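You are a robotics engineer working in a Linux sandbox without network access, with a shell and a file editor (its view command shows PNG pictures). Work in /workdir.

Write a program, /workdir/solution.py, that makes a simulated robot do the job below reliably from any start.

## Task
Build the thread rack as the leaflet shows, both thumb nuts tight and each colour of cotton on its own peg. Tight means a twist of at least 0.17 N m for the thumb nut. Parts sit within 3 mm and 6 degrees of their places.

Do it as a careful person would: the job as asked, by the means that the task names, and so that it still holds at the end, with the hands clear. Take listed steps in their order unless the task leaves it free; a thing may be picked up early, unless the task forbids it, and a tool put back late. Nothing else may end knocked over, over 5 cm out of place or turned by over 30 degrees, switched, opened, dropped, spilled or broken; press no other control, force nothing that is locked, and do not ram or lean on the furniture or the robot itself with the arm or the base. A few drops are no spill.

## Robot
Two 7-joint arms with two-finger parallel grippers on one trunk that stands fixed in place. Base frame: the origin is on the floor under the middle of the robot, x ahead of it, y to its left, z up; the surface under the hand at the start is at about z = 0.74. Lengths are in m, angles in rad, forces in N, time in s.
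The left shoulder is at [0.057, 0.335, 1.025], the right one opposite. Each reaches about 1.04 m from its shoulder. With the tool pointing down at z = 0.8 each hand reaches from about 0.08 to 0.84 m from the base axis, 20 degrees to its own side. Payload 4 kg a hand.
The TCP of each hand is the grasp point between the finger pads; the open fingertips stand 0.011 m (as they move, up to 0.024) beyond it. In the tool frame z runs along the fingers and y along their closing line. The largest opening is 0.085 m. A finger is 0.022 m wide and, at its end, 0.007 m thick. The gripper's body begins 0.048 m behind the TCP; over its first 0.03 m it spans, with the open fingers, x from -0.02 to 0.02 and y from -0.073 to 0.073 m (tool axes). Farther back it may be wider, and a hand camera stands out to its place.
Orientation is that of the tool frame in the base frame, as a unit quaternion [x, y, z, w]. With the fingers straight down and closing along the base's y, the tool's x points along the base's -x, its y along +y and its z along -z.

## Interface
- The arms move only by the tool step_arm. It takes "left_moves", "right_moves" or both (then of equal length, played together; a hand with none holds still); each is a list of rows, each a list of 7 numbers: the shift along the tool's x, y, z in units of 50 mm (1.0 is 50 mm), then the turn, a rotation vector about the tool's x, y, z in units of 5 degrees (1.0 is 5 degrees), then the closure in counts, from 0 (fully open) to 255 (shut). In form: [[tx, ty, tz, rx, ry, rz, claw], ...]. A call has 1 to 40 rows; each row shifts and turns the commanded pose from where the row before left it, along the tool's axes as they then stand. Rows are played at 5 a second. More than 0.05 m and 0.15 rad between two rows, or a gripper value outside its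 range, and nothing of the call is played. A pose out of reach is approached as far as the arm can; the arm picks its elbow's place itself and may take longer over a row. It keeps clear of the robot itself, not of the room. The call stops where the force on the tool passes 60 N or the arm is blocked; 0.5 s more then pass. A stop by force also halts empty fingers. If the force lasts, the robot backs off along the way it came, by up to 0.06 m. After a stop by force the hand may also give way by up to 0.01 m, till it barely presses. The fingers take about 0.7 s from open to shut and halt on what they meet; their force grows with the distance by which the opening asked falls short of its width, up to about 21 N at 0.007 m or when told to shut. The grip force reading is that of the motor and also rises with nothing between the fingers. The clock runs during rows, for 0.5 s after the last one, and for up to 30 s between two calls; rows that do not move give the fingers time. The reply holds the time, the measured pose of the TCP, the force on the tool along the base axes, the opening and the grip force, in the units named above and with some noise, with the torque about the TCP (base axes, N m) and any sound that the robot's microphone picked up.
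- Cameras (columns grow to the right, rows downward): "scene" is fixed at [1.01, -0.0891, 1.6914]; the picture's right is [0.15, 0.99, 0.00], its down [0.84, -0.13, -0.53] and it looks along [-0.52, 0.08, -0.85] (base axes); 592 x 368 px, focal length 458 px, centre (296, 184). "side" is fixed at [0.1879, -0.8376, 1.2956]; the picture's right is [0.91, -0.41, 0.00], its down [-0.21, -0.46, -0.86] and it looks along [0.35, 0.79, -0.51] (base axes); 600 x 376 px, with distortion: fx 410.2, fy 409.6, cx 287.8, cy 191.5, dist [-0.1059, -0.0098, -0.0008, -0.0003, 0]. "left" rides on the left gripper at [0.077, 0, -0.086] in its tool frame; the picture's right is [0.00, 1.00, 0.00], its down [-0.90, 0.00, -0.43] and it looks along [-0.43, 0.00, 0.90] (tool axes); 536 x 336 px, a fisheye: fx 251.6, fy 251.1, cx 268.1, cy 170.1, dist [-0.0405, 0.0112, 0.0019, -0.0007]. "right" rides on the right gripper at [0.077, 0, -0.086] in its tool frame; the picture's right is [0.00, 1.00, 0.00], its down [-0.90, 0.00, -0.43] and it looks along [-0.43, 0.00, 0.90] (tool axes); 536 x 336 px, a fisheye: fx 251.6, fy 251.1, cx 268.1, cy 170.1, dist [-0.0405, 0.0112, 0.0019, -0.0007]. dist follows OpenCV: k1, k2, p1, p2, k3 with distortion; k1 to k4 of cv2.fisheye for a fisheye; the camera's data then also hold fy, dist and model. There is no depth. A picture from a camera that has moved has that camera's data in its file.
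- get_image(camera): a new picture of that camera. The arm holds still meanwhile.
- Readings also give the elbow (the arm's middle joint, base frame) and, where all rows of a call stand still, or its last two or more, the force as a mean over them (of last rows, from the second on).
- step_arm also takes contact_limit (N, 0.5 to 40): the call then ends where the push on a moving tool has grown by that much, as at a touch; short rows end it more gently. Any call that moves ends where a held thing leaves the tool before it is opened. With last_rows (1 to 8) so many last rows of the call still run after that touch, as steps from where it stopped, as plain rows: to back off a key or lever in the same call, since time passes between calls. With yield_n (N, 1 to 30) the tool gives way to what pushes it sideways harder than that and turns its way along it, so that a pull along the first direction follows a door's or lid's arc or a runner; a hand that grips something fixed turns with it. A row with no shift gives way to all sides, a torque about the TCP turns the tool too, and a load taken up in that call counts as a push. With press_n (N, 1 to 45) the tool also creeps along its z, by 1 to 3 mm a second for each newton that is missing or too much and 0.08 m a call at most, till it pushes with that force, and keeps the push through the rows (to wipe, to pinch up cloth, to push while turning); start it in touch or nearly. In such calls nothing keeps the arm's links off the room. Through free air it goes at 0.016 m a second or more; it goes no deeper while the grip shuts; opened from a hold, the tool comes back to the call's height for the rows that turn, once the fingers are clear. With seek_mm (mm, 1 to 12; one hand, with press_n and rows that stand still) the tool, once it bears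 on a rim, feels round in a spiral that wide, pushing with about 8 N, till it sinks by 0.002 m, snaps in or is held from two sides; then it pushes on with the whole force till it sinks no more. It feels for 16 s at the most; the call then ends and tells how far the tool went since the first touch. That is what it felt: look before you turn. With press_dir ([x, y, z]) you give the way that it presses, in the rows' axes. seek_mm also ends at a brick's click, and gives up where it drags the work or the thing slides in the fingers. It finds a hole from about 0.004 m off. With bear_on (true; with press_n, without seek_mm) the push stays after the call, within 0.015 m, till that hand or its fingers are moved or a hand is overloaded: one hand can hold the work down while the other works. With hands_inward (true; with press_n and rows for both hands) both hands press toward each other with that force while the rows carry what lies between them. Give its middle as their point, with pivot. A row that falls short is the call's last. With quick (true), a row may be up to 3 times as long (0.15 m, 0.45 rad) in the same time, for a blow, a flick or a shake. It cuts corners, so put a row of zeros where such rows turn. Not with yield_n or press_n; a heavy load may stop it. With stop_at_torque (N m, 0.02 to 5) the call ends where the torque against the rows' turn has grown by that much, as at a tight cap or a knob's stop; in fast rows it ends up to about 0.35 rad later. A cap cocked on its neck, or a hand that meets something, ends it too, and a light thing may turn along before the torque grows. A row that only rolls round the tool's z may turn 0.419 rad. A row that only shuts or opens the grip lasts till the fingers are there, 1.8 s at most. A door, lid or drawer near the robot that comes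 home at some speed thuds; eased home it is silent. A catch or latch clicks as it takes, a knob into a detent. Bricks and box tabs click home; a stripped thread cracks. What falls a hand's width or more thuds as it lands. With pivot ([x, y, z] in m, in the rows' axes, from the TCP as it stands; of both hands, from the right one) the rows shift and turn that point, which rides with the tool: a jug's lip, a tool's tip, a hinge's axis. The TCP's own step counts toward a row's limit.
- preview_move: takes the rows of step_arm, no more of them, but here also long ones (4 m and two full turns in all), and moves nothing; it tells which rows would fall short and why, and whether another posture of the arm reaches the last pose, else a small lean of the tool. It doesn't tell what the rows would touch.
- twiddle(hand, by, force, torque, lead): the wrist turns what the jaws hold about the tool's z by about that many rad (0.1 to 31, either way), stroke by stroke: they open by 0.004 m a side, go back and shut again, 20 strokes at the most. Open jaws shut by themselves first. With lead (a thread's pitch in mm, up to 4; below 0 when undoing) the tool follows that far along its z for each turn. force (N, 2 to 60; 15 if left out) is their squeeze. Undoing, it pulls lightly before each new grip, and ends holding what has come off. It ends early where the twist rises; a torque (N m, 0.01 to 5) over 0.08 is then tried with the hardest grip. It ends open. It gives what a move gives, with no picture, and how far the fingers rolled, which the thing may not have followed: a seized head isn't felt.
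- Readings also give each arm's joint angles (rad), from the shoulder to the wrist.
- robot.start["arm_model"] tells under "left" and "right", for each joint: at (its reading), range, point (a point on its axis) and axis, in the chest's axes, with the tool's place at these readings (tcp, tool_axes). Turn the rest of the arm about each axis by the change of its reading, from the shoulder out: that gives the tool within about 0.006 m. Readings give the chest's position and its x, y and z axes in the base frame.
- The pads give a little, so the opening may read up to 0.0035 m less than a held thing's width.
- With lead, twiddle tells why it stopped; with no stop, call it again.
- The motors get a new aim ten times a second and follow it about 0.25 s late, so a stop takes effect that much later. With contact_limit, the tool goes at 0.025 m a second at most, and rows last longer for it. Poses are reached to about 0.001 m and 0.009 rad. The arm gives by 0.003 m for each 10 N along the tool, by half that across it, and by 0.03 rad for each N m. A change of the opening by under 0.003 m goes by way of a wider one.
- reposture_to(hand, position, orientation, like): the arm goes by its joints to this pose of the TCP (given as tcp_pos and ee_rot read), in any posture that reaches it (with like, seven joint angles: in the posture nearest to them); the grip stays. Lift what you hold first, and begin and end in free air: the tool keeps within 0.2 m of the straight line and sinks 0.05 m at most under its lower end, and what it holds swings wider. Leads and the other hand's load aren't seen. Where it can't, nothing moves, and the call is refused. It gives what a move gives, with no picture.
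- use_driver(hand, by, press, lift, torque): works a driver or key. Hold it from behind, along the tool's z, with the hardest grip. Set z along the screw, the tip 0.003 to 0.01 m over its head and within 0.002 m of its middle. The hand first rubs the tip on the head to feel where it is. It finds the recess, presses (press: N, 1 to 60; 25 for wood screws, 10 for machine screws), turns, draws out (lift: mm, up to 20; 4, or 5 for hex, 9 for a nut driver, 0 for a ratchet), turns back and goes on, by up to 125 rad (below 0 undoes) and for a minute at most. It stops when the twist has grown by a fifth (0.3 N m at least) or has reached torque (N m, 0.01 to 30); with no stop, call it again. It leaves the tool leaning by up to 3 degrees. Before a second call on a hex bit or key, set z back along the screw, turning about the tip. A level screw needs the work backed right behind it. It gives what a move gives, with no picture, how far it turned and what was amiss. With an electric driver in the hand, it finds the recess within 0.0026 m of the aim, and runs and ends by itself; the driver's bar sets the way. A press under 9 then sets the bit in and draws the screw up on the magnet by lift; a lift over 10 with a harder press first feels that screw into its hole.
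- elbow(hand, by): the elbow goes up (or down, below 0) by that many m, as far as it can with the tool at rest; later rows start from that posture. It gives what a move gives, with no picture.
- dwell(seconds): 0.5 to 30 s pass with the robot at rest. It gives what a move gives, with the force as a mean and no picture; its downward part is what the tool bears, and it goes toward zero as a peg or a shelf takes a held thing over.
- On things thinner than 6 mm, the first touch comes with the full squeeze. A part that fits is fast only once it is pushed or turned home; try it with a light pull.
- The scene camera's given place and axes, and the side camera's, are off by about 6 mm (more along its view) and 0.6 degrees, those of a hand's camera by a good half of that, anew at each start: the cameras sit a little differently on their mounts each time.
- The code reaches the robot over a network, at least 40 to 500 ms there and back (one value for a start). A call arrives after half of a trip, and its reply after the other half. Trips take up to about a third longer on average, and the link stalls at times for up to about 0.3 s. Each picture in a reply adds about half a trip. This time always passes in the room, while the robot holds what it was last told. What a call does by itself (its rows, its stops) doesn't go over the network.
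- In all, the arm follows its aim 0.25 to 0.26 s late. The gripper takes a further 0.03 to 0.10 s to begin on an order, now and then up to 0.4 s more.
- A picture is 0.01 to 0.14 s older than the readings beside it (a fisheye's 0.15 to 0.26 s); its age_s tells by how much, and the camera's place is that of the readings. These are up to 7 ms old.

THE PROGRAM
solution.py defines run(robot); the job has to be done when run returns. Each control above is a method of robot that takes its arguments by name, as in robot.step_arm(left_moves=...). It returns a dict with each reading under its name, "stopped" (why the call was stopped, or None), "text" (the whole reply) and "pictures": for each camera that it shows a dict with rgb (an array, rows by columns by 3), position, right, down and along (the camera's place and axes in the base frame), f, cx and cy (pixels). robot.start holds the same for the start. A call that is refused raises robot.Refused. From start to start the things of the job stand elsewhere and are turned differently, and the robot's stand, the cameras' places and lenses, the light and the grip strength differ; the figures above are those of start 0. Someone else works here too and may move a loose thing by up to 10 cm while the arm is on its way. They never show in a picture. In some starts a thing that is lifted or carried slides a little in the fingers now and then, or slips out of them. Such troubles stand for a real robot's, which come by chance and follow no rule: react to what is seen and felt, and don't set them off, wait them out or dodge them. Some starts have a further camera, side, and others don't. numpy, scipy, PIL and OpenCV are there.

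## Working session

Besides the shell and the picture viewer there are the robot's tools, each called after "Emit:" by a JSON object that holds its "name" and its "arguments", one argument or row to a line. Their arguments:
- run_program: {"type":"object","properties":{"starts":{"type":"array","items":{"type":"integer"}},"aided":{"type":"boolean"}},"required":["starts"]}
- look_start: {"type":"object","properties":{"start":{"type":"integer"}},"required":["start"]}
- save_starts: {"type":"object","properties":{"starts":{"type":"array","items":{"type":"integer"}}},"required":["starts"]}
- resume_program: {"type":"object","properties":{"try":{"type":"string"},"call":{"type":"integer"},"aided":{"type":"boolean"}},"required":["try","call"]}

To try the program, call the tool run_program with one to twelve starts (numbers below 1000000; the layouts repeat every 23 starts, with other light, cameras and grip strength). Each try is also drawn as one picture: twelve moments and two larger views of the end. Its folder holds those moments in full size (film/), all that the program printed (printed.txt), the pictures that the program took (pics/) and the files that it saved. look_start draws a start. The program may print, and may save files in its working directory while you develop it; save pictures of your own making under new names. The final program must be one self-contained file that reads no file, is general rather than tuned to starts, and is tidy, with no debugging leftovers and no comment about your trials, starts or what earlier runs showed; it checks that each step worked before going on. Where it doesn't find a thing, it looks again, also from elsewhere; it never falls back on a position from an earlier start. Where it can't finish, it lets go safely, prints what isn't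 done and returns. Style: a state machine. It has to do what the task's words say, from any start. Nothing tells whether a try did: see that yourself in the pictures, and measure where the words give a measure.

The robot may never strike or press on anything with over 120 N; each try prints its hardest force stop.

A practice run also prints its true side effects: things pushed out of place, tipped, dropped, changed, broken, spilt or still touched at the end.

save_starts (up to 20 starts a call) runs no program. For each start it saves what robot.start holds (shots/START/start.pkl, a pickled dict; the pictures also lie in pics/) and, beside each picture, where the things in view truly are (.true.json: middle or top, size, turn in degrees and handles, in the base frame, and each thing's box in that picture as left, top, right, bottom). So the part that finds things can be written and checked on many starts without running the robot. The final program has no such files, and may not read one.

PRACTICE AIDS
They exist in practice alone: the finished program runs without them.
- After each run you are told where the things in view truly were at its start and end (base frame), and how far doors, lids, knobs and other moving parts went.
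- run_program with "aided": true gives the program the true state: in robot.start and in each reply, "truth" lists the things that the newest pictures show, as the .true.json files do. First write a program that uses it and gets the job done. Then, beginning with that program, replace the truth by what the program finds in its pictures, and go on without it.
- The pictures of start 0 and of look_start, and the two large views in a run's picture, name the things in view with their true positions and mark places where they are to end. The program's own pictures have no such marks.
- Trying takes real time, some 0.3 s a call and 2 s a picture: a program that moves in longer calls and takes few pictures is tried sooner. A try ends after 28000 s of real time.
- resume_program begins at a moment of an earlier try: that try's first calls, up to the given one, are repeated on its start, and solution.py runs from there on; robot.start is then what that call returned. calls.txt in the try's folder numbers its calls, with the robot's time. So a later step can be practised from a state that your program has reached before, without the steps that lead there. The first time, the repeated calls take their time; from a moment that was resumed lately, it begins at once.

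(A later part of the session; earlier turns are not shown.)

View /workdir/v/m0.png

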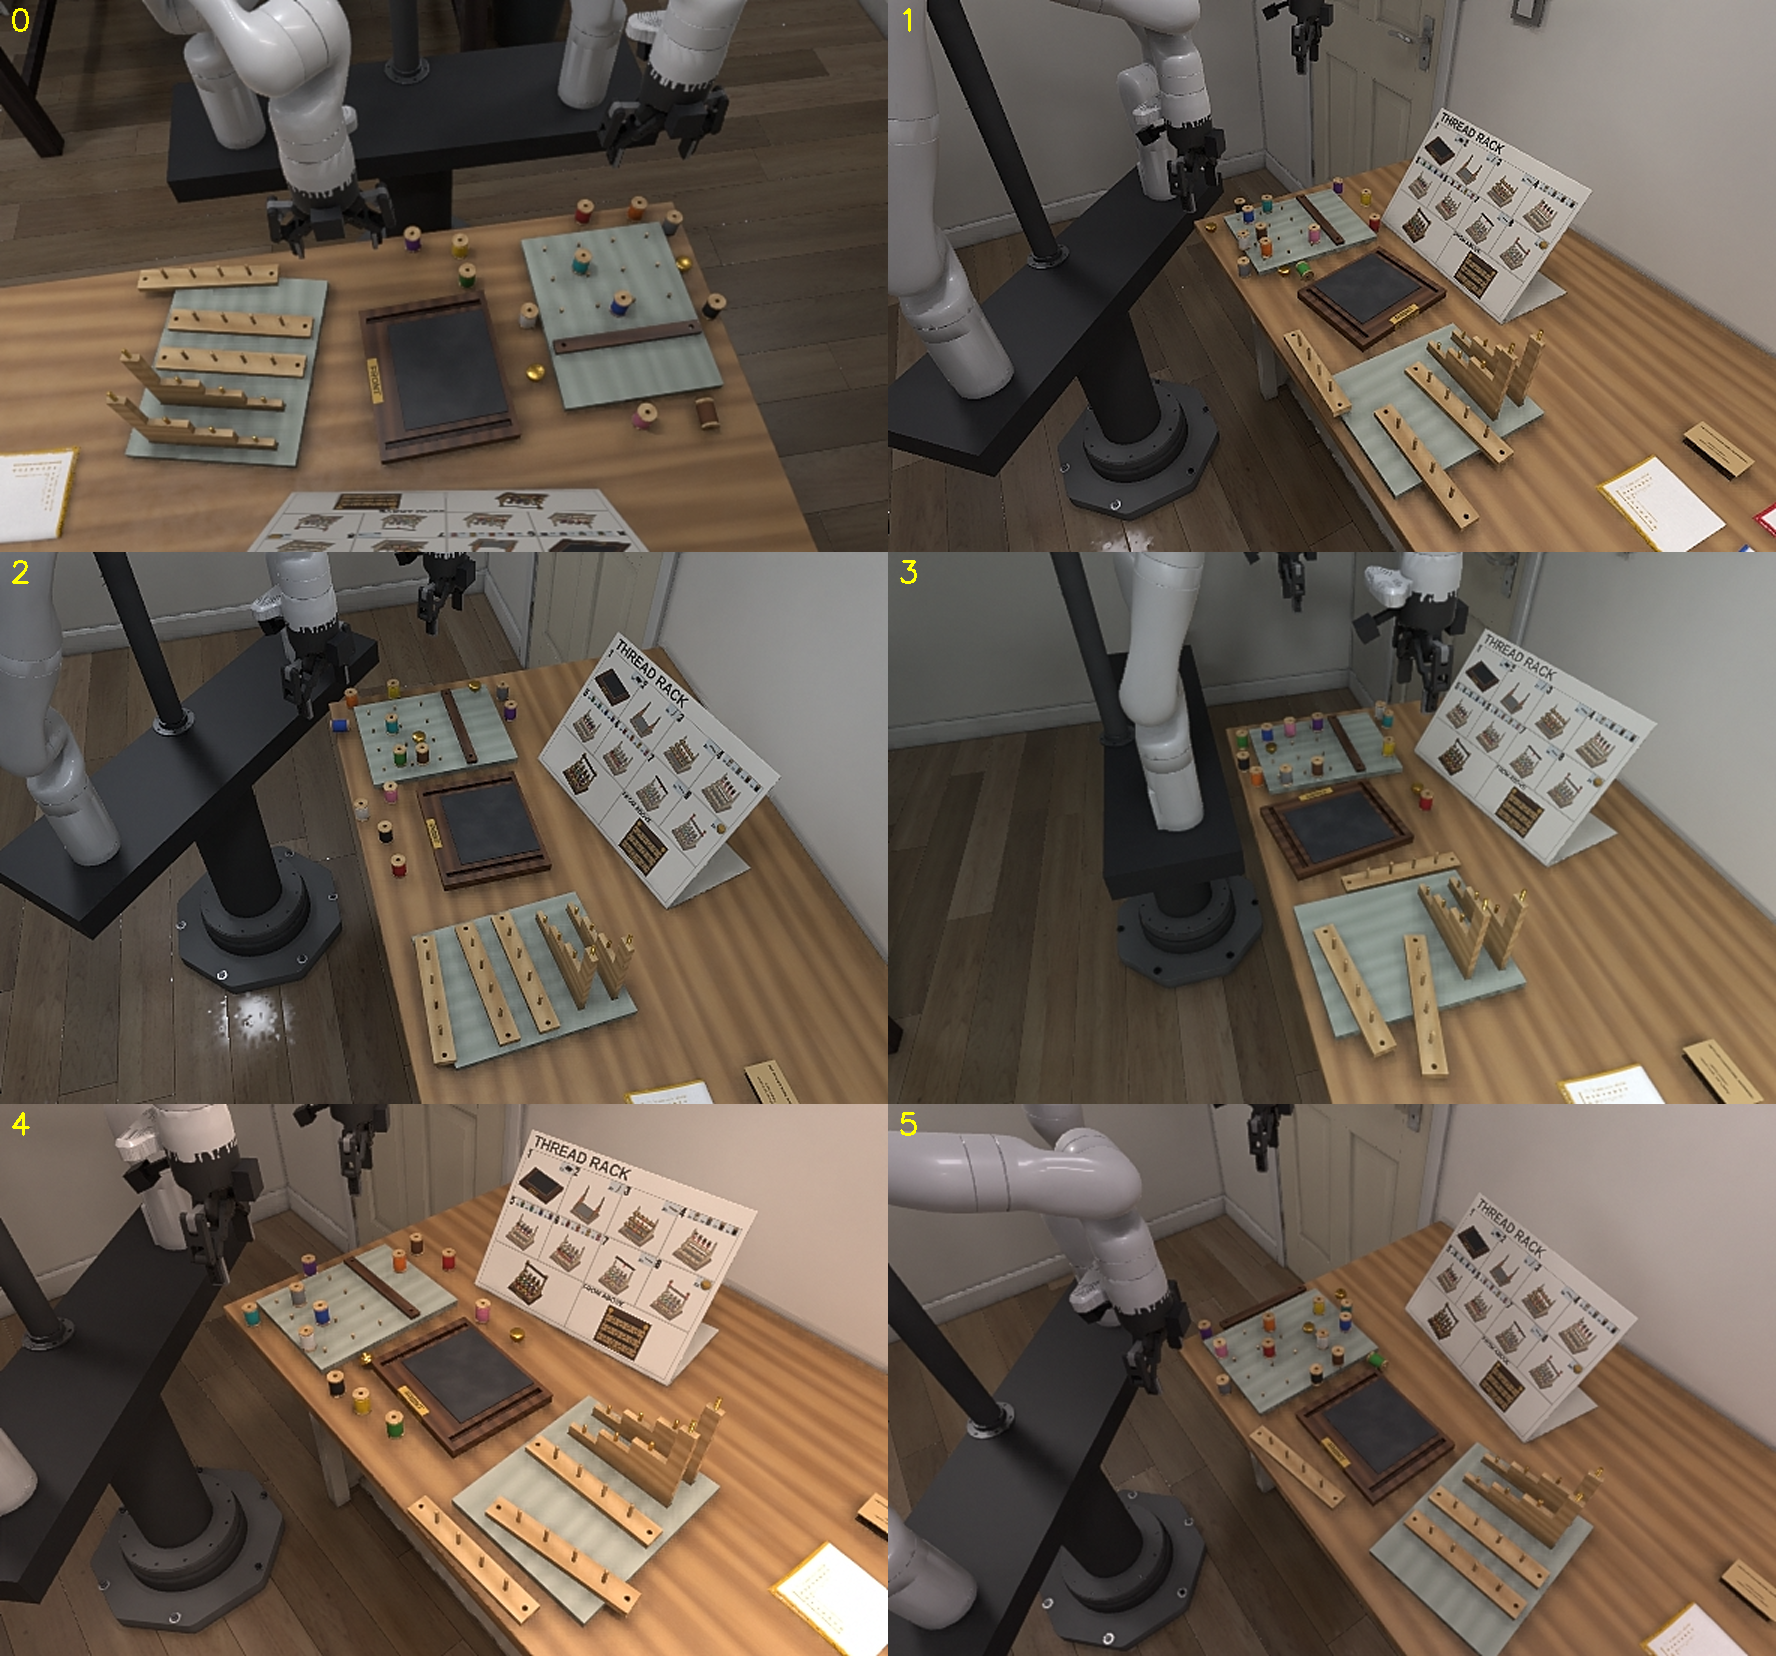

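View /workdir/v/m1.png

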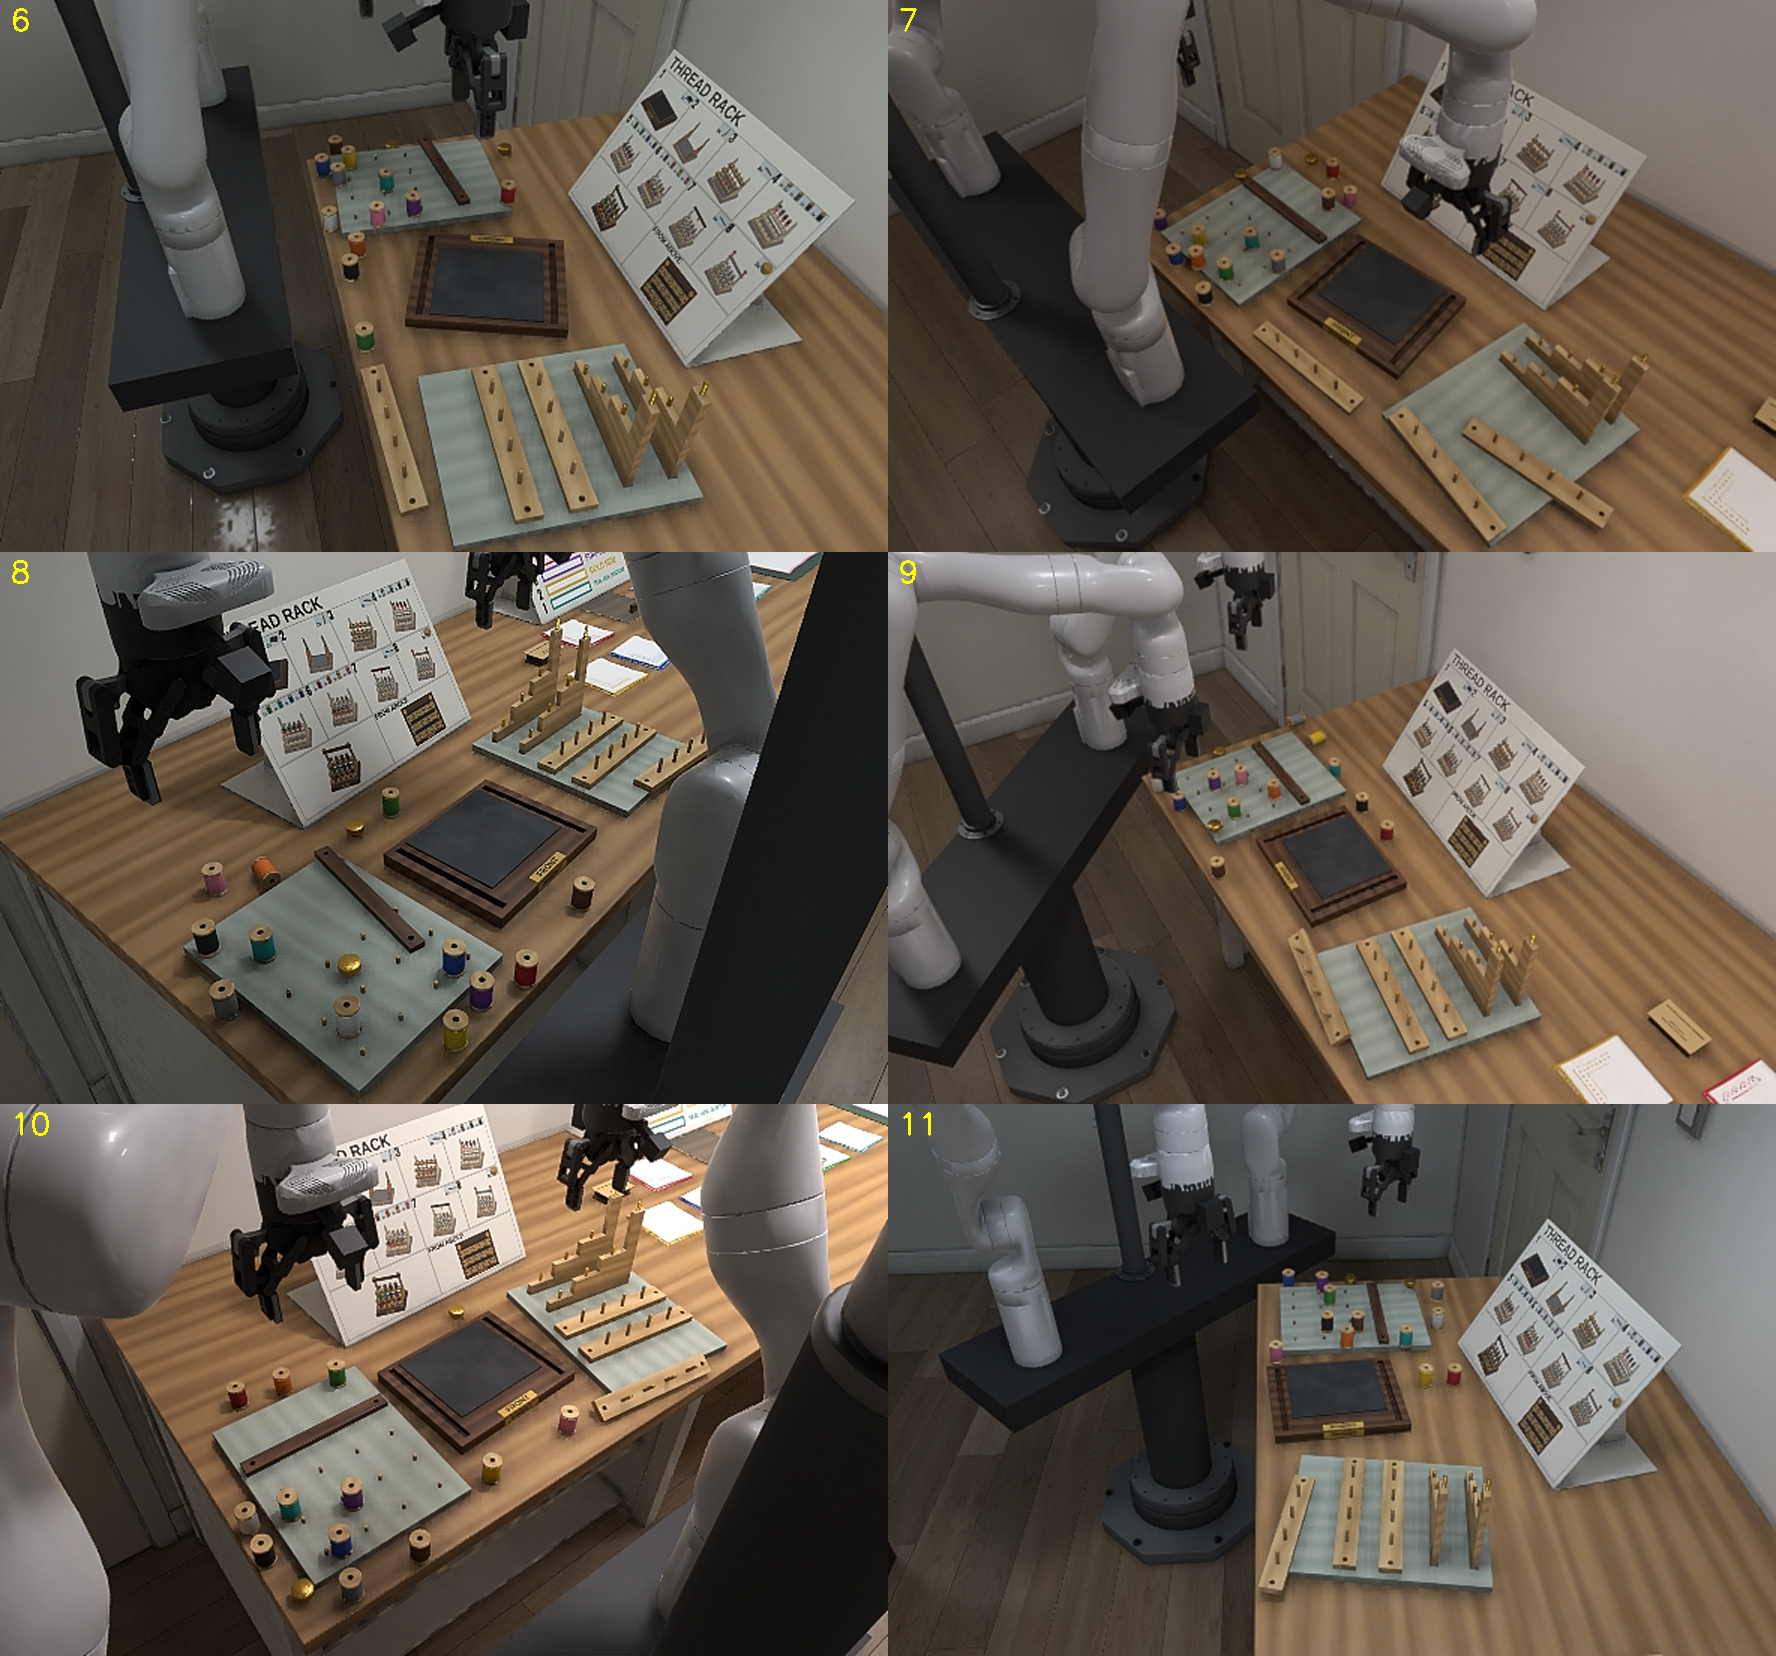

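View /workdir/runs/003_start1/pics/000_scene.png

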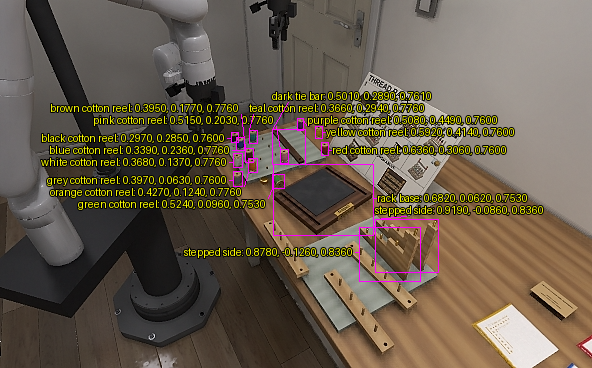

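View /workdir/v/m2.png

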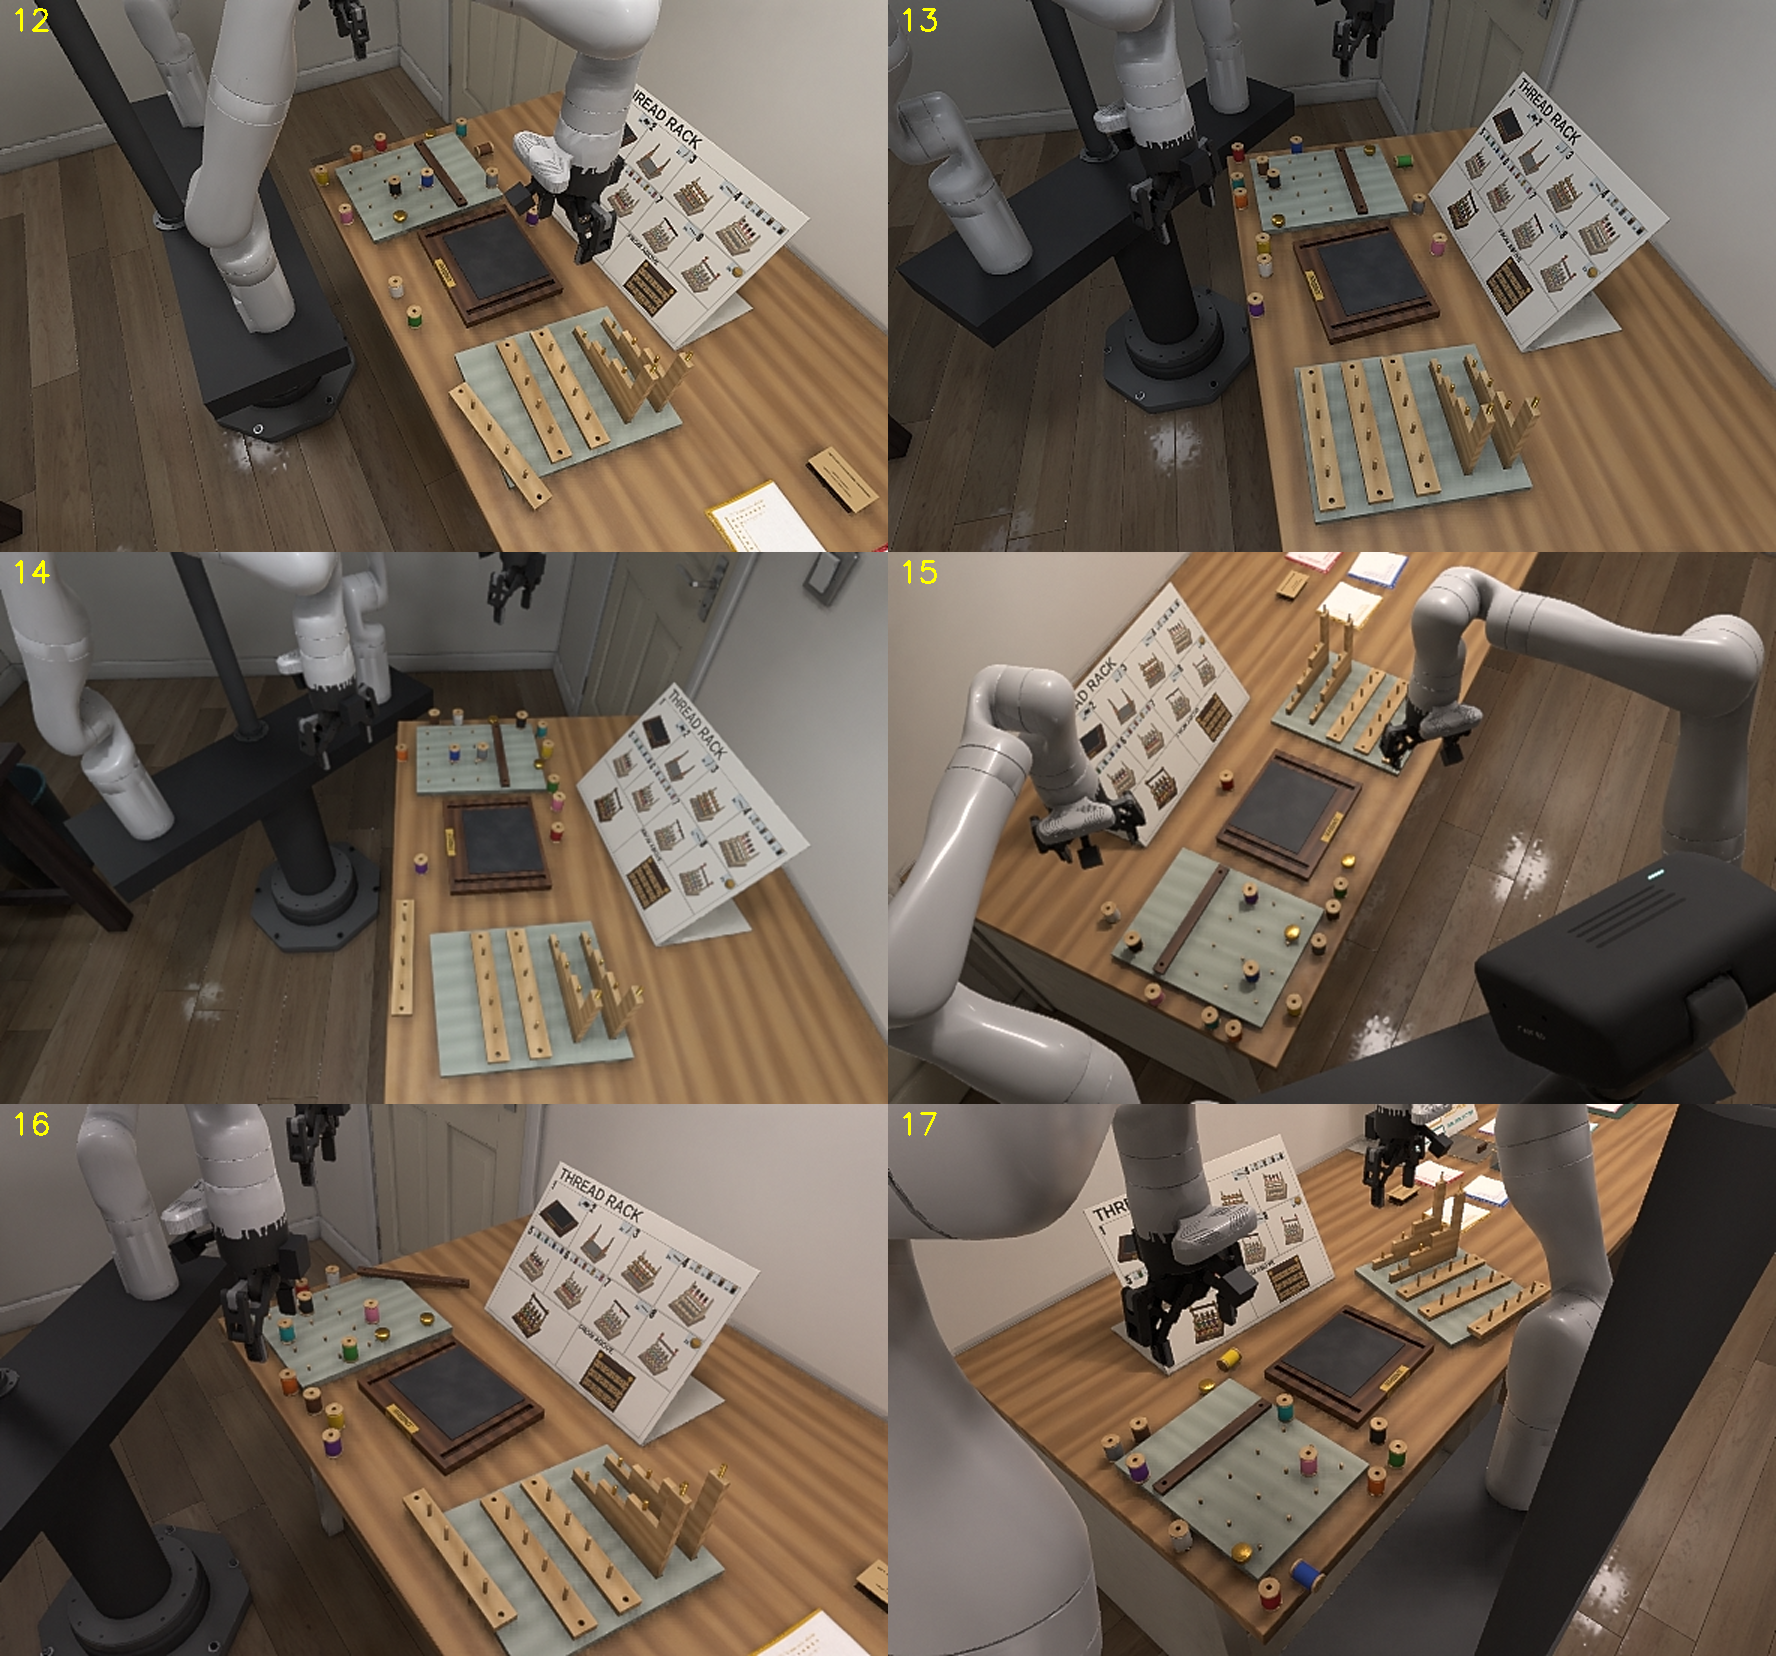

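View /workdir/v/m3.png

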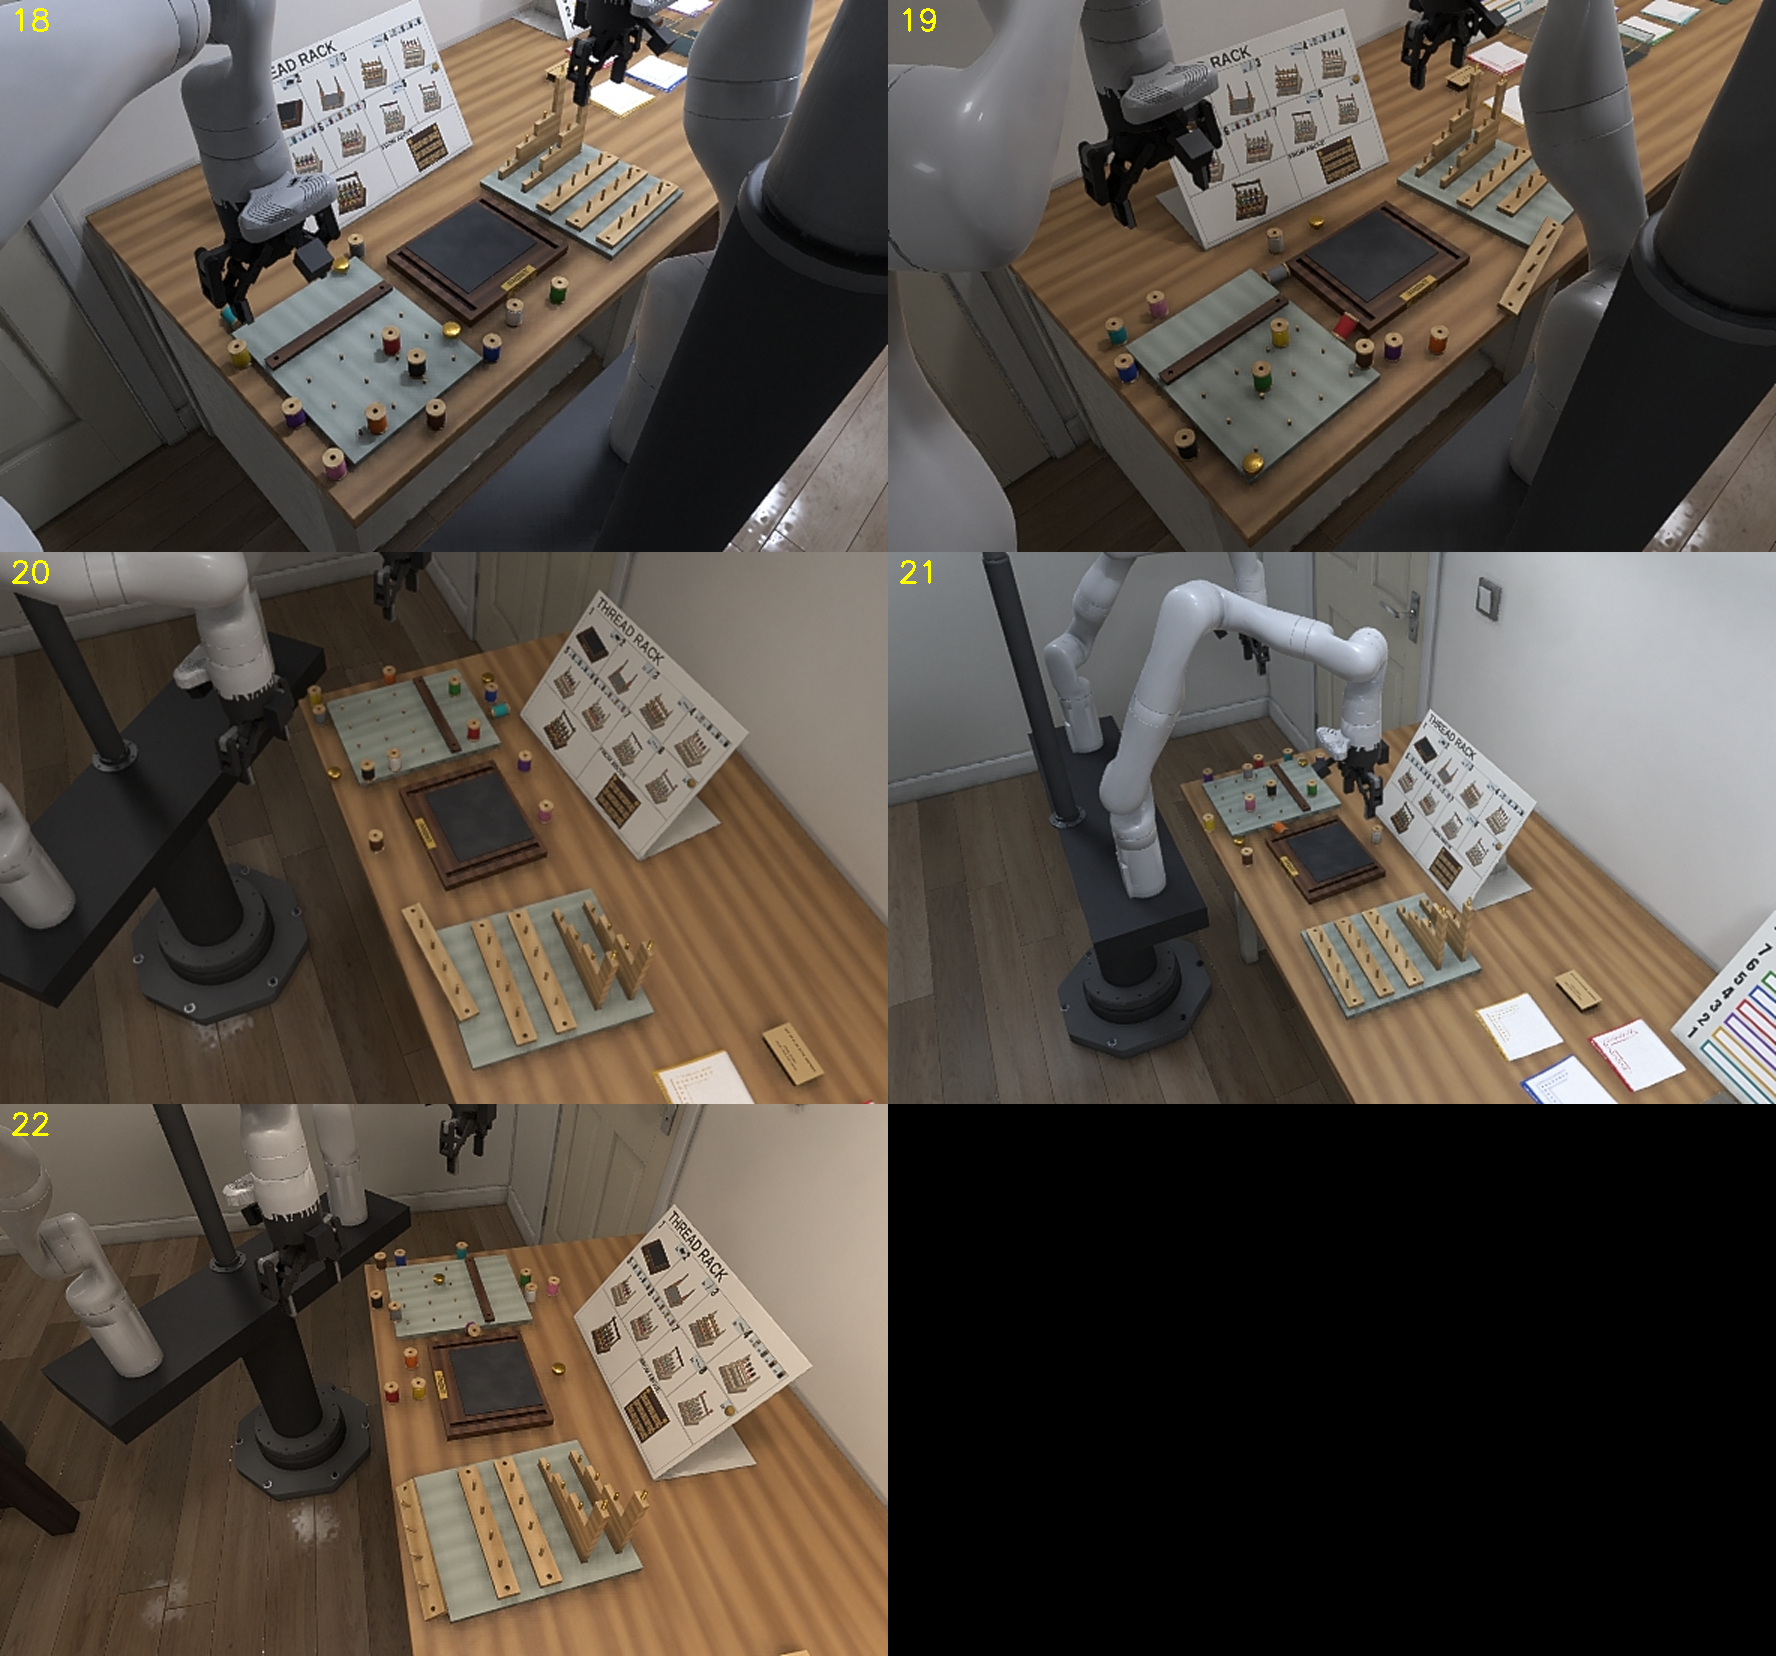

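```bash
cd /workdir && cat > truth.py <<'E'
import json, glob, pickle, numpy as np
def things(s):
    out={}
    for f in glob.glob(f'/workdir/shots/{s}/pics/*.true.json'):
        for t in json.load(open(f))['things']:
            out[(t['name'],tuple(t['centre']))]=t
    return list(out.values())
def start(s):
    return pickle.load(open(f'/workdir/shots/{s}/start.pkl','rb'))
E
python3 - <<'E'
import sys; sys.path.insert(0,'/workdir')
from truth import *
names=set()
for s in range(23):
    T=things(s); st=start(s)
    names|={t['name'] for t in T}
    b=[t for t in T if t['name']=='rack base'][0]
    sd=[t for t in T if t['name']=='stepped side']
    tb=[t for t in T if t['name']=='dark tie bar']
    R=np.array([t['centre'] for t in T if 'reel' in t['name']])
    ly=[(t['name'].split()[0],t['tilt']) for t in T if 'reel' in t['name'] and t['tilt']>2]
    print(s,'base',b['centre'][:2],b['yaw'],'sides',[(t['centre'][:2],t['yaw']) for t in sd],'bar',[(t['centre'],t['yaw'],t['tilt']) for t in tb],'reels',len(R),R.min(0)[:2],R.max(0)[:2],ly,list(st['pictures']))
print(names)
E
```

```text
0 base [0.608, -0.041] 2.0 sides [([0.612, -0.353], 167.0), ([0.667, -0.365], 167.0)] bar [([0.6, 0.255, 0.761], -90.0, 0)] reels 12 [ 0.36  -0.044] [0.734 0.403] [('brown', 90)] ['scene', 'right', 'left', 'side']
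1 base [0.682, 0.062] 56.0 sides [([0.878, -0.126], -136.0), ([0.919, -0.086], -136.0)] bar [([0.501, 0.289, 0.761], -48.0, 0)] reels 12 [0.297 0.063] [0.636 0.449] [('green', 90)] ['scene', 'right', 'left', 'side']
2 base [0.667, 0.07] -46.0 sides [([0.918, -0.117], -131.0), ([0.956, -0.074], -131.0)] bar [([0.491, 0.286, 0.761], -45.0, 0)] reels 12 [ 0.247 -0.091] [0.587 0.431] [('blue', 90)] ['scene', 'right', 'left', 'side']
3 base [0.348, -0.452] -171.0 sides [([0.44, -0.751], -179.0), ([0.497, -0.75], -179.0)] bar [([0.45, -0.195, 0.761], -90.0, 0)] reels 12 [ 0.211 -0.442] [ 0.579 -0.085] [] ['scene', 'right', 'left', 'side']
4 base [0.701, -0.048] -48.0 sides [([0.948, -0.203], -132.0), ([0.986, -0.16], -132.0)] bar [([0.527, 0.18, 0.761], -45.0, 0)] reels 12 [ 0.306 -0.162] [0.728 0.329] [] ['scene', 'right', 'left', 'side']
5 base [0.691, 0.089] -44.0 sides [([0.937, -0.045], -126.0), ([0.97, 0.001], -126.0)] bar [([0.4, 0.404, 0.745], 45.0, 0)] reels 12 [0.295 0.146] [0.681 0.409] [('green', 90)] ['scene', 'right', 'left', 'side']
6 base [0.478, -0.421] 159.0 sides [([0.531, -0.712], 175.0), ([0.588, -0.717], 175.0)] bar [([0.488, -0.114, 0.761], 95.0, 0)] reels 12 [ 0.261 -0.49 ] [0.574 0.015] [] ['scene', 'right', 'left', 'side']
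7 base [0.423, -0.473] -84.0 sides [([0.469, -0.784], 171.0), ([0.525, -0.793], 171.0)] bar [([0.45, -0.195, 0.761], -90.0, 0)] reels 12 [ 0.214 -0.302] [ 0.603 -0.053] [] ['scene', 'right', 'left', 'side']
8 base [0.382, -0.424] -89.0 sides [([0.493, -0.738], 180.0), ([0.55, -0.739], 180.0)] bar [([0.438, -0.227, 0.761], 168.0, 0)] reels 12 [ 0.209 -0.411] [ 0.611 -0.006] [('orange', 90)] ['scene', 'right', 'left', 'side']
9 base [0.659, 0.061] -48.0 sides [([0.934, -0.134], -145.0), ([0.981, -0.101], -145.0)] bar [([0.491, 0.286, 0.761], -45.0, 0)] reels 12 [ 0.248 -0.012] [0.751 0.489] [('yellow', 90), ('grey', 90)] ['scene', 'right', 'left', 'side']
10 base [0.515, -0.359] -86.0 sides [([0.556, -0.647], 173.0), ([0.613, -0.654], 173.0)] bar [([0.55, -0.095, 0.761], -90.0, 0)] reels 12 [ 0.31  -0.403] [0.688 0.054] [] ['scene', 'right', 'left', 'side']
11 base [0.605, -0.052] 49.0 sides [([0.911, -0.178], -144.0), ([0.957, -0.145], -144.0)] bar [([0.491, 0.216, 0.761], -45.0, 0)] reels 12 [ 0.259 -0.03 ] [0.738 0.367] [] ['scene', 'right', 'left', 'side']
12 base [0.476, -0.411] -93.0 sides [([0.526, -0.713], 173.0), ([0.582, -0.72], 173.0)] bar [([0.5, -0.145, 0.761], -90.0, 0)] reels 12 [ 0.262 -0.472] [0.631 0.006] [('brown', 90)] ['scene', 'right', 'left', 'side']
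13 base [0.658, -0.01] -39.0 sides [([0.91, -0.181], -138.0), ([0.953, -0.143], -138.0)] bar [([0.491, 0.216, 0.761], -45.0, 0)] reels 12 [ 0.231 -0.174] [0.739 0.344] [('green', 90)] ['scene', 'right', 'left', 'side']
14 base [0.653, 0.133] -43.0 sides [([0.94, -0.032], -132.0), ([0.978, 0.01], -132.0)] bar [([0.491, 0.357, 0.761], -45.0, 0)] reels 12 [ 0.276 -0.015] [0.738 0.501] [] ['scene', 'right', 'left', 'side']
15 base [0.654, 0.05] -46.0 sides [([0.91, -0.124], -137.0), ([0.952, -0.086], -137.0)] bar [([0.491, 0.286, 0.761], -45.0, 0)] reels 12 [0.269 0.016] [0.762 0.422] [] ['scene', 'right', 'left', 'side']
16 base [0.708, 0.117] -41.0 sides [([0.973, -0.081], -141.0), ([1.018, -0.045], -141.0)] bar [([0.57, 0.447, 0.758], 9.0, 8)] reels 12 [ 0.298 -0.023] [0.559 0.411] [] ['scene', 'right', 'left', 'side']
17 base [0.411, -0.383] -88.0 sides [([0.469, -0.707], 164.0), ([0.524, -0.723], 164.0)] bar [([0.45, -0.095, 0.761], -90.0, 0)] reels 12 [ 0.2   -0.272] [0.582 0.047] [('yellow', 90), ('blue', 90)] ['scene', 'right', 'left', 'side']
18 base [0.455, -0.42] -90.0 sides [([0.513, -0.688], -178.0), ([0.57, -0.686], -178.0)] bar [([0.5, -0.145, 0.761], -90.0, 0)] reels 12 [ 0.272 -0.445] [ 0.622 -0.005] [('teal', 90)] ['scene', 'right', 'left', 'side']
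19 base [0.46, -0.43] -91.0 sides [([0.521, -0.747], -175.0), ([0.578, -0.742], -175.0)] bar [([0.5, -0.145, 0.761], -90.0, 0)] reels 12 [ 0.277 -0.37 ] [0.628 0.004] [('red', 55), ('grey', 90)] ['scene', 'right', 'left', 'side']
20 base [0.664, 0.13] -44.0 sides [([0.931, -0.067], -139.0), ([0.974, -0.029], -139.0)] bar [([0.491, 0.357, 0.761], -45.0, 0)] reels 12 [0.238 0.013] [0.785 0.46 ] [('teal', 90)] ['scene', 'right', 'left', 'side']
21 base [0.466, -0.433] -88.0 sides [([0.53, -0.762], 178.0), ([0.587, -0.765], 178.0)] bar [([0.5, -0.145, 0.761], -90.0, 0)] reels 12 [ 0.258 -0.422] [ 0.626 -0.004] [('orange', 90)] ['scene', 'right', 'left', 'side']
22 base [0.689, 0.025] -45.0 sides [([0.937, -0.143], -130.0), ([0.974, -0.099], -130.0)] bar [([0.527, 0.251, 0.761], -45.0, 0)] reels 12 [ 0.277 -0.11 ] [0.666 0.351] [('purple', 56)] ['scene', 'right', 'left', 'side']
{'green cotton reel', 'blue cotton reel', 'red cotton reel', 'grey cotton reel', 'pink cotton reel', 'stepped side', 'black cotton reel', 'dark tie bar', 'brown cotton reel', 'orange cotton reel', 'yellow cotton reel', 'rack base', 'purple cotton reel', 'white cotton reel', 'teal cotton reel'}
```

```bash
mkdir -p /workdir/dev && cd /workdir && cat > dev/base0.py <<'E'
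import numpy as np, cv2, time, pickle
from scipy.spatial.transform import Rotation as Rot

def pose_of(r, hand):
    return np.array(r[hand+'_tcp_pos'],float), Rot.from_quat(r[hand+'_ee_rot']).as_matrix()
def down(yaw):
    return Rot.from_euler('z',yaw).as_matrix() @ np.diag([-1.,1,-1])
def rows_to(p0,R0,p1,R1,claw,step=0.045,turn=0.14):
    rv=Rot.from_matrix(R0.T@R1).as_rotvec()
    n=int(max(1,np.ceil(np.linalg.norm(p1-p0)/step),np.ceil(np.linalg.norm(rv)/turn)))
    rows=[];R=R0
    dR=Rot.from_rotvec(rv/n).as_matrix()
    for i in range(n):
        rows.append(list(R.T@(p1-p0)/n/0.05)+list(np.degrees(rv/n)/5)+[claw]); R=R@dR
    return [[float(x) for x in r] for r in rows]
class Arm:
    def __init__(s,robot,hand):
        s.robot=robot;s.hand=hand;s.r=robot.start;s.claw=0
    def pose(s): return pose_of(s.r,s.hand)
    def go(s,p,R,claw=None,step=0.045,hold=0,**kw):
        if claw is not None: s.claw=claw
        p0,R0=s.pose()
        rows=rows_to(p0,R0,np.array(p,float),R,s.claw,step)+[[0,0,0,0,0,0,s.claw]]*hold
        while rows:
            t=time.time()
            s.r=s.robot.step_arm(**{s.hand+'_moves':rows[:40]},**kw); rows=rows[40:]
        p1,R1=s.pose()
        print(s.hand,'go',np.round(p,4),'err',np.round((p1-p)*1000,1),np.round(np.degrees(Rot.from_matrix(R1@R.T).as_rotvec()),2),s.r['stopped'],'real',round(time.time()-t,2),'t',s.r['time_s'],list(s.r['pictures']),'F',s.r[s.hand+'_force'],'op',s.r[s.hand+'_opening'])
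        return s.r
    def look(s):
        r=s.robot.get_image(camera=s.hand); return r
def cam_pose(c,target,up=np.array([0,0,1.])):
    """tool pose so that the hand camera sits at c and looks at target, picture's down towards -up"""
    c=np.array(c,float);a=np.array(target)-c;a/=np.linalg.norm(a)
    d=-up+a*(a@up);d/=np.linalg.norm(d); r=np.cross(d,a)
    C=np.array([[0,1,0],[-.9026,0,-.4304],[-.4304,0,.9026]]).T
    R=np.array([r,d,a]).T@C.T
    return c-R@np.array([.077,0,-.086]),R
E
cat > dev/cam.py <<'E'
import numpy as np, json, cv2
def load(f):
    d=json.load(open(f+'.json')); d['rgb']=cv2.imread(f+'.png')[:,:,::-1]; return d
def ray(c,uv):
    uv=np.array(uv,float).reshape(-1,1,2)
    K=np.array([[c['f'],0,c['cx']],[0,c.get('fy',c['f']),c['cy']],[0,0,1]])
    if c.get('model')=='fisheye': n=cv2.fisheye.undistortPoints(uv,K,np.array(c['dist'],float))
    else: n=cv2.undistortPoints(uv,K,np.array(c.get('dist',[0]*5),float))
    n=n.reshape(-1,2)
    d=n[:,:1]*np.array(c['right'])+n[:,1:]*np.array(c['down'])+np.array(c['along'])
    return d/np.linalg.norm(d,axis=1,keepdims=True)
def onz(c,uv,z):
    d=ray(c,uv);p=np.array(c['position']);return p+d*((z-p[2])/d[:,2:])
def tri(obs):
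    A=np.zeros((3,3));b=np.zeros(3)
    for c,uv in obs:
        d=ray(c,uv)[0];M=np.eye(3)-np.outer(d,d);A+=M;b+=M@np.array(c['position'])
    return np.linalg.solve(A,b)
E
python3 - <<'E'
import sys; sys.path.insert(0,'/workdir/dev')
from cam import *
r=load('/workdir/shots/0/pics/000_right'); sd=load('/workdir/shots/0/pics/000_side'); sc=load('/workdir/shots/0/pics/000_scene')
print(onz(r,[[615/3,730/3],[1220/3,772/3]],0.74))
print(onz(sd,[[1033/3,470/3],[1262/3,695/3],[1443/3,662/3]],0.74))
for uv in [[1190/3,213/3],[1478/3,358/3]]:
    d=ray(sd,uv)[0];p=np.array(sd['position'])
    for y in (0.213,-0.15): print(p+d*(y-p[1])/d[1])
print('table',onz(sc,[[0,575/3],[1345/3,405/3],[1632/3,1103/3]],0.74))
print('mat1',onz(sc,[[1043/3,480/3],[1318/3,445/3],[1446/3,765/3],[1128/3,815/3]],0.756))
print('mat2',onz(sc,[[655/3,562/3],[592/3,925/3],[252/3,905/3]],0.756))
E
```

```text
[[ 0.75860194 -0.26632507  0.74      ]
 [ 0.82285009  0.15951433  0.74      ]]
[[ 0.82872697  0.15339929  0.74      ]
 [ 0.7827769  -0.26719979  0.74      ]
 [ 0.95037635 -0.29521621  0.74      ]]
[1.04258465 0.213      0.97702158]
[ 0.74727671 -0.15        1.08709579]
[1.56299668 0.213      0.7406731 ]
[ 1.08787761 -0.15        0.93240969]
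table [[ 0.33713194 -0.71141697  0.74      ]
 [ 0.3338126   0.41772888  0.74      ]
 [ 0.91518017  0.41630482  0.74      ]]
mat1 [[0.38302923 0.13633217 0.756     ]
 [0.38270465 0.37291206 0.756     ]
 [0.67602395 0.37439935 0.756     ]
 [0.67855097 0.13527676 0.756     ]]
mat2 [[ 0.41452998 -0.18647245  0.756     ]
 [ 0.70064734 -0.24724857  0.756     ]
 [ 0.65127701 -0.47898631  0.756     ]]
```

```bash
cd /workdir && (cat dev/base0.py; cat <<'E'
def run(robot):
    print([k for k in dir(robot) if not k.startswith('_')])
    R=Arm(robot,'right'); L=Arm(robot,'left')
    b=np.array([0.80,-0.055,0.74]);u=np.array([0.12,0.993,0]);nh=np.array([0.993,-0.12,0])
    v=0.5*nh+0.866*np.array([0,0,1.]);n=-0.866*nh+0.5*np.array([0,0,1.])
    p,_=L.pose(); L.go(p+[-0.05,0.15,0.05],down(0))
    for (a,h,d) in [(0,0.17,0.30),(0.12,0.24,0.19),(0,0.24,0.19),(-0.12,0.24,0.19),(-0.12,0.15,0.19),(0,0.15,0.19),(0.12,0.15,0.19),(0.1,0.07,0.19),(-0.1,0.07,0.19)]:
        t=b+a*u+h*v
        p,Rm=cam_pose(t+d*n,t,up=np.array([0,0,-1.]))
        r=R.go(p,Rm)
        t0=time.time(); r=R.look(); print('img',time.time()-t0, r['time_s'], list(r.keys()))
    print(r['text'])
    print(R.r['text'])
E
) > solution.py
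```

```text
(no output)
```

Emit:
{"name": "run_program", "arguments": {
  "starts": [0],
  "aided": true
}}

```text
start 0: the program crashed; ended at 6 s after 3 calls; force stops 0; side effects: none; picture: runs/004_start0/film.png
truly, at the start (base frame, m): rack base middle [0.608, -0.041, 0.753], turned 2.0 degrees; red cotton reel middle [0.36, 0.251, 0.76], turned 168.0 degrees; orange cotton reel middle [0.368, 0.342, 0.76], turned -61.0 degrees; yellow cotton reel middle [0.396, 0.031, 0.76], turned 21.0 degrees; pink cotton reel middle [0.726, 0.242, 0.76], turned 141.0 degrees; green cotton reel middle [0.455, 0.033, 0.76], turned -75.0 degrees; teal cotton reel middle [0.466, 0.216, 0.776], turned -62.0 degrees; blue cotton reel middle [0.55, 0.256, 0.776], turned -29.0 degrees; purple cotton reel middle [0.371, -0.044, 0.76], turned -147.0 degrees; white cotton reel middle [0.541, 0.114, 0.76], turned 15.0 degrees; grey cotton reel middle [0.405, 0.391, 0.76], turned 1.0 degrees; brown cotton reel middle [0.734, 0.336, 0.753], turned 84.0 degrees; black cotton reel middle [0.57, 0.403, 0.76], turned 166.0 degrees; dark tie bar middle [0.6, 0.255, 0.761], turned -90.0 degrees; stepped side middle [0.612, -0.353, 0.836], turned 167.0 degrees; stepped side middle [0.667, -0.365, 0.836], turned 167.0 degrees
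truly, at the end (base frame, m): rack base middle [0.608, -0.041, 0.753], turned 2.0 degrees; red cotton reel middle [0.36, 0.251, 0.76], turned 168.0 degrees; orange cotton reel middle [0.368, 0.342, 0.76], turned -61.0 degrees; yellow cotton reel middle [0.396, 0.031, 0.76], turned 21.0 degrees; pink cotton reel middle [0.726, 0.242, 0.76], turned 141.0 degrees; green cotton reel middle [0.455, 0.033, 0.76], turned -75.0 degrees; teal cotton reel middle [0.466, 0.216, 0.776], turned -62.0 degrees; blue cotton reel middle [0.55, 0.256, 0.776], turned -29.0 degrees; purple cotton reel middle [0.371, -0.044, 0.76], turned -147.0 degrees; white cotton reel middle [0.541, 0.114, 0.76], turned 15.0 degrees; grey cotton reel middle [0.405, 0.391, 0.76], turned 1.0 degrees; brown cotton reel middle [0.734, 0.336, 0.753], turned 84.0 degrees; black cotton reel middle [0.57, 0.403, 0.76], turned 166.0 degrees; dark tie bar middle [0.6, 0.255, 0.761], turned -90.0 degrees; stepped side middle [0.612, -0.353, 0.836], turned 167.0 degrees; stepped side middle [0.667, -0.365, 0.836], turned 167.0 degrees
['Refused', 'start']
left go [0.4288 0.4068 1.0909] err [-0.8 -2.4  1.8] [ 0.11 -0.11  0.  ] None real 1.42 t 2.3 [] F [0.1, 0.1, -0.1] op 0.0849
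right go [ 0.7378 -0.0475  1.01  ] err [-1.6 -2.   4.6] [-0.19  0.27  0.22] None real 1.69 t 5.2 [] F [0.7, -0.9, -0.1] op 0.0854
Traceback (most recent call last):
  File "solution.py", line 49, in run
    t0=time.time(); r=R.look(); print('img',time.time()-t0, r['time_s'], list(r.keys()))
                                                            ~^^^^^^^^^^
KeyError: 'time_s'
```

```bash
cd /workdir && sed -i "s/print('img',time.time()-t0, r\['time_s'\], list(r.keys()))/print('img',time.time()-t0, list(r.keys()))/" solution.py && ls runs/004_start0 runs/004_start0/* && cat runs/004_start0/calls.txt
```

```text
runs/004_start0/calls.txt
runs/004_start0/film.png
runs/004_start0/printed.txt
runs/004_start0/solution.py

runs/004_start0:
calls.txt
film
film.png
pics
printed.txt
solution.py

runs/004_start0/film:
00_0s.png
01_0s.png
02_0s.png
03_5s.png
04_5s.png
05_5s.png
06_5s.png
07_5s.png
08_5s.png
09_6s.png
10_6s.png
11_6s.png

runs/004_start0/pics:
000_left.json
000_left.png
000_right.json
000_right.png
000_scene.json
000_scene.png
000_side.json
000_side.png
004_right.json
004_right.png
1 2.3 s step_arm
2 5.2 s step_arm
3 5.7 s get_image
```

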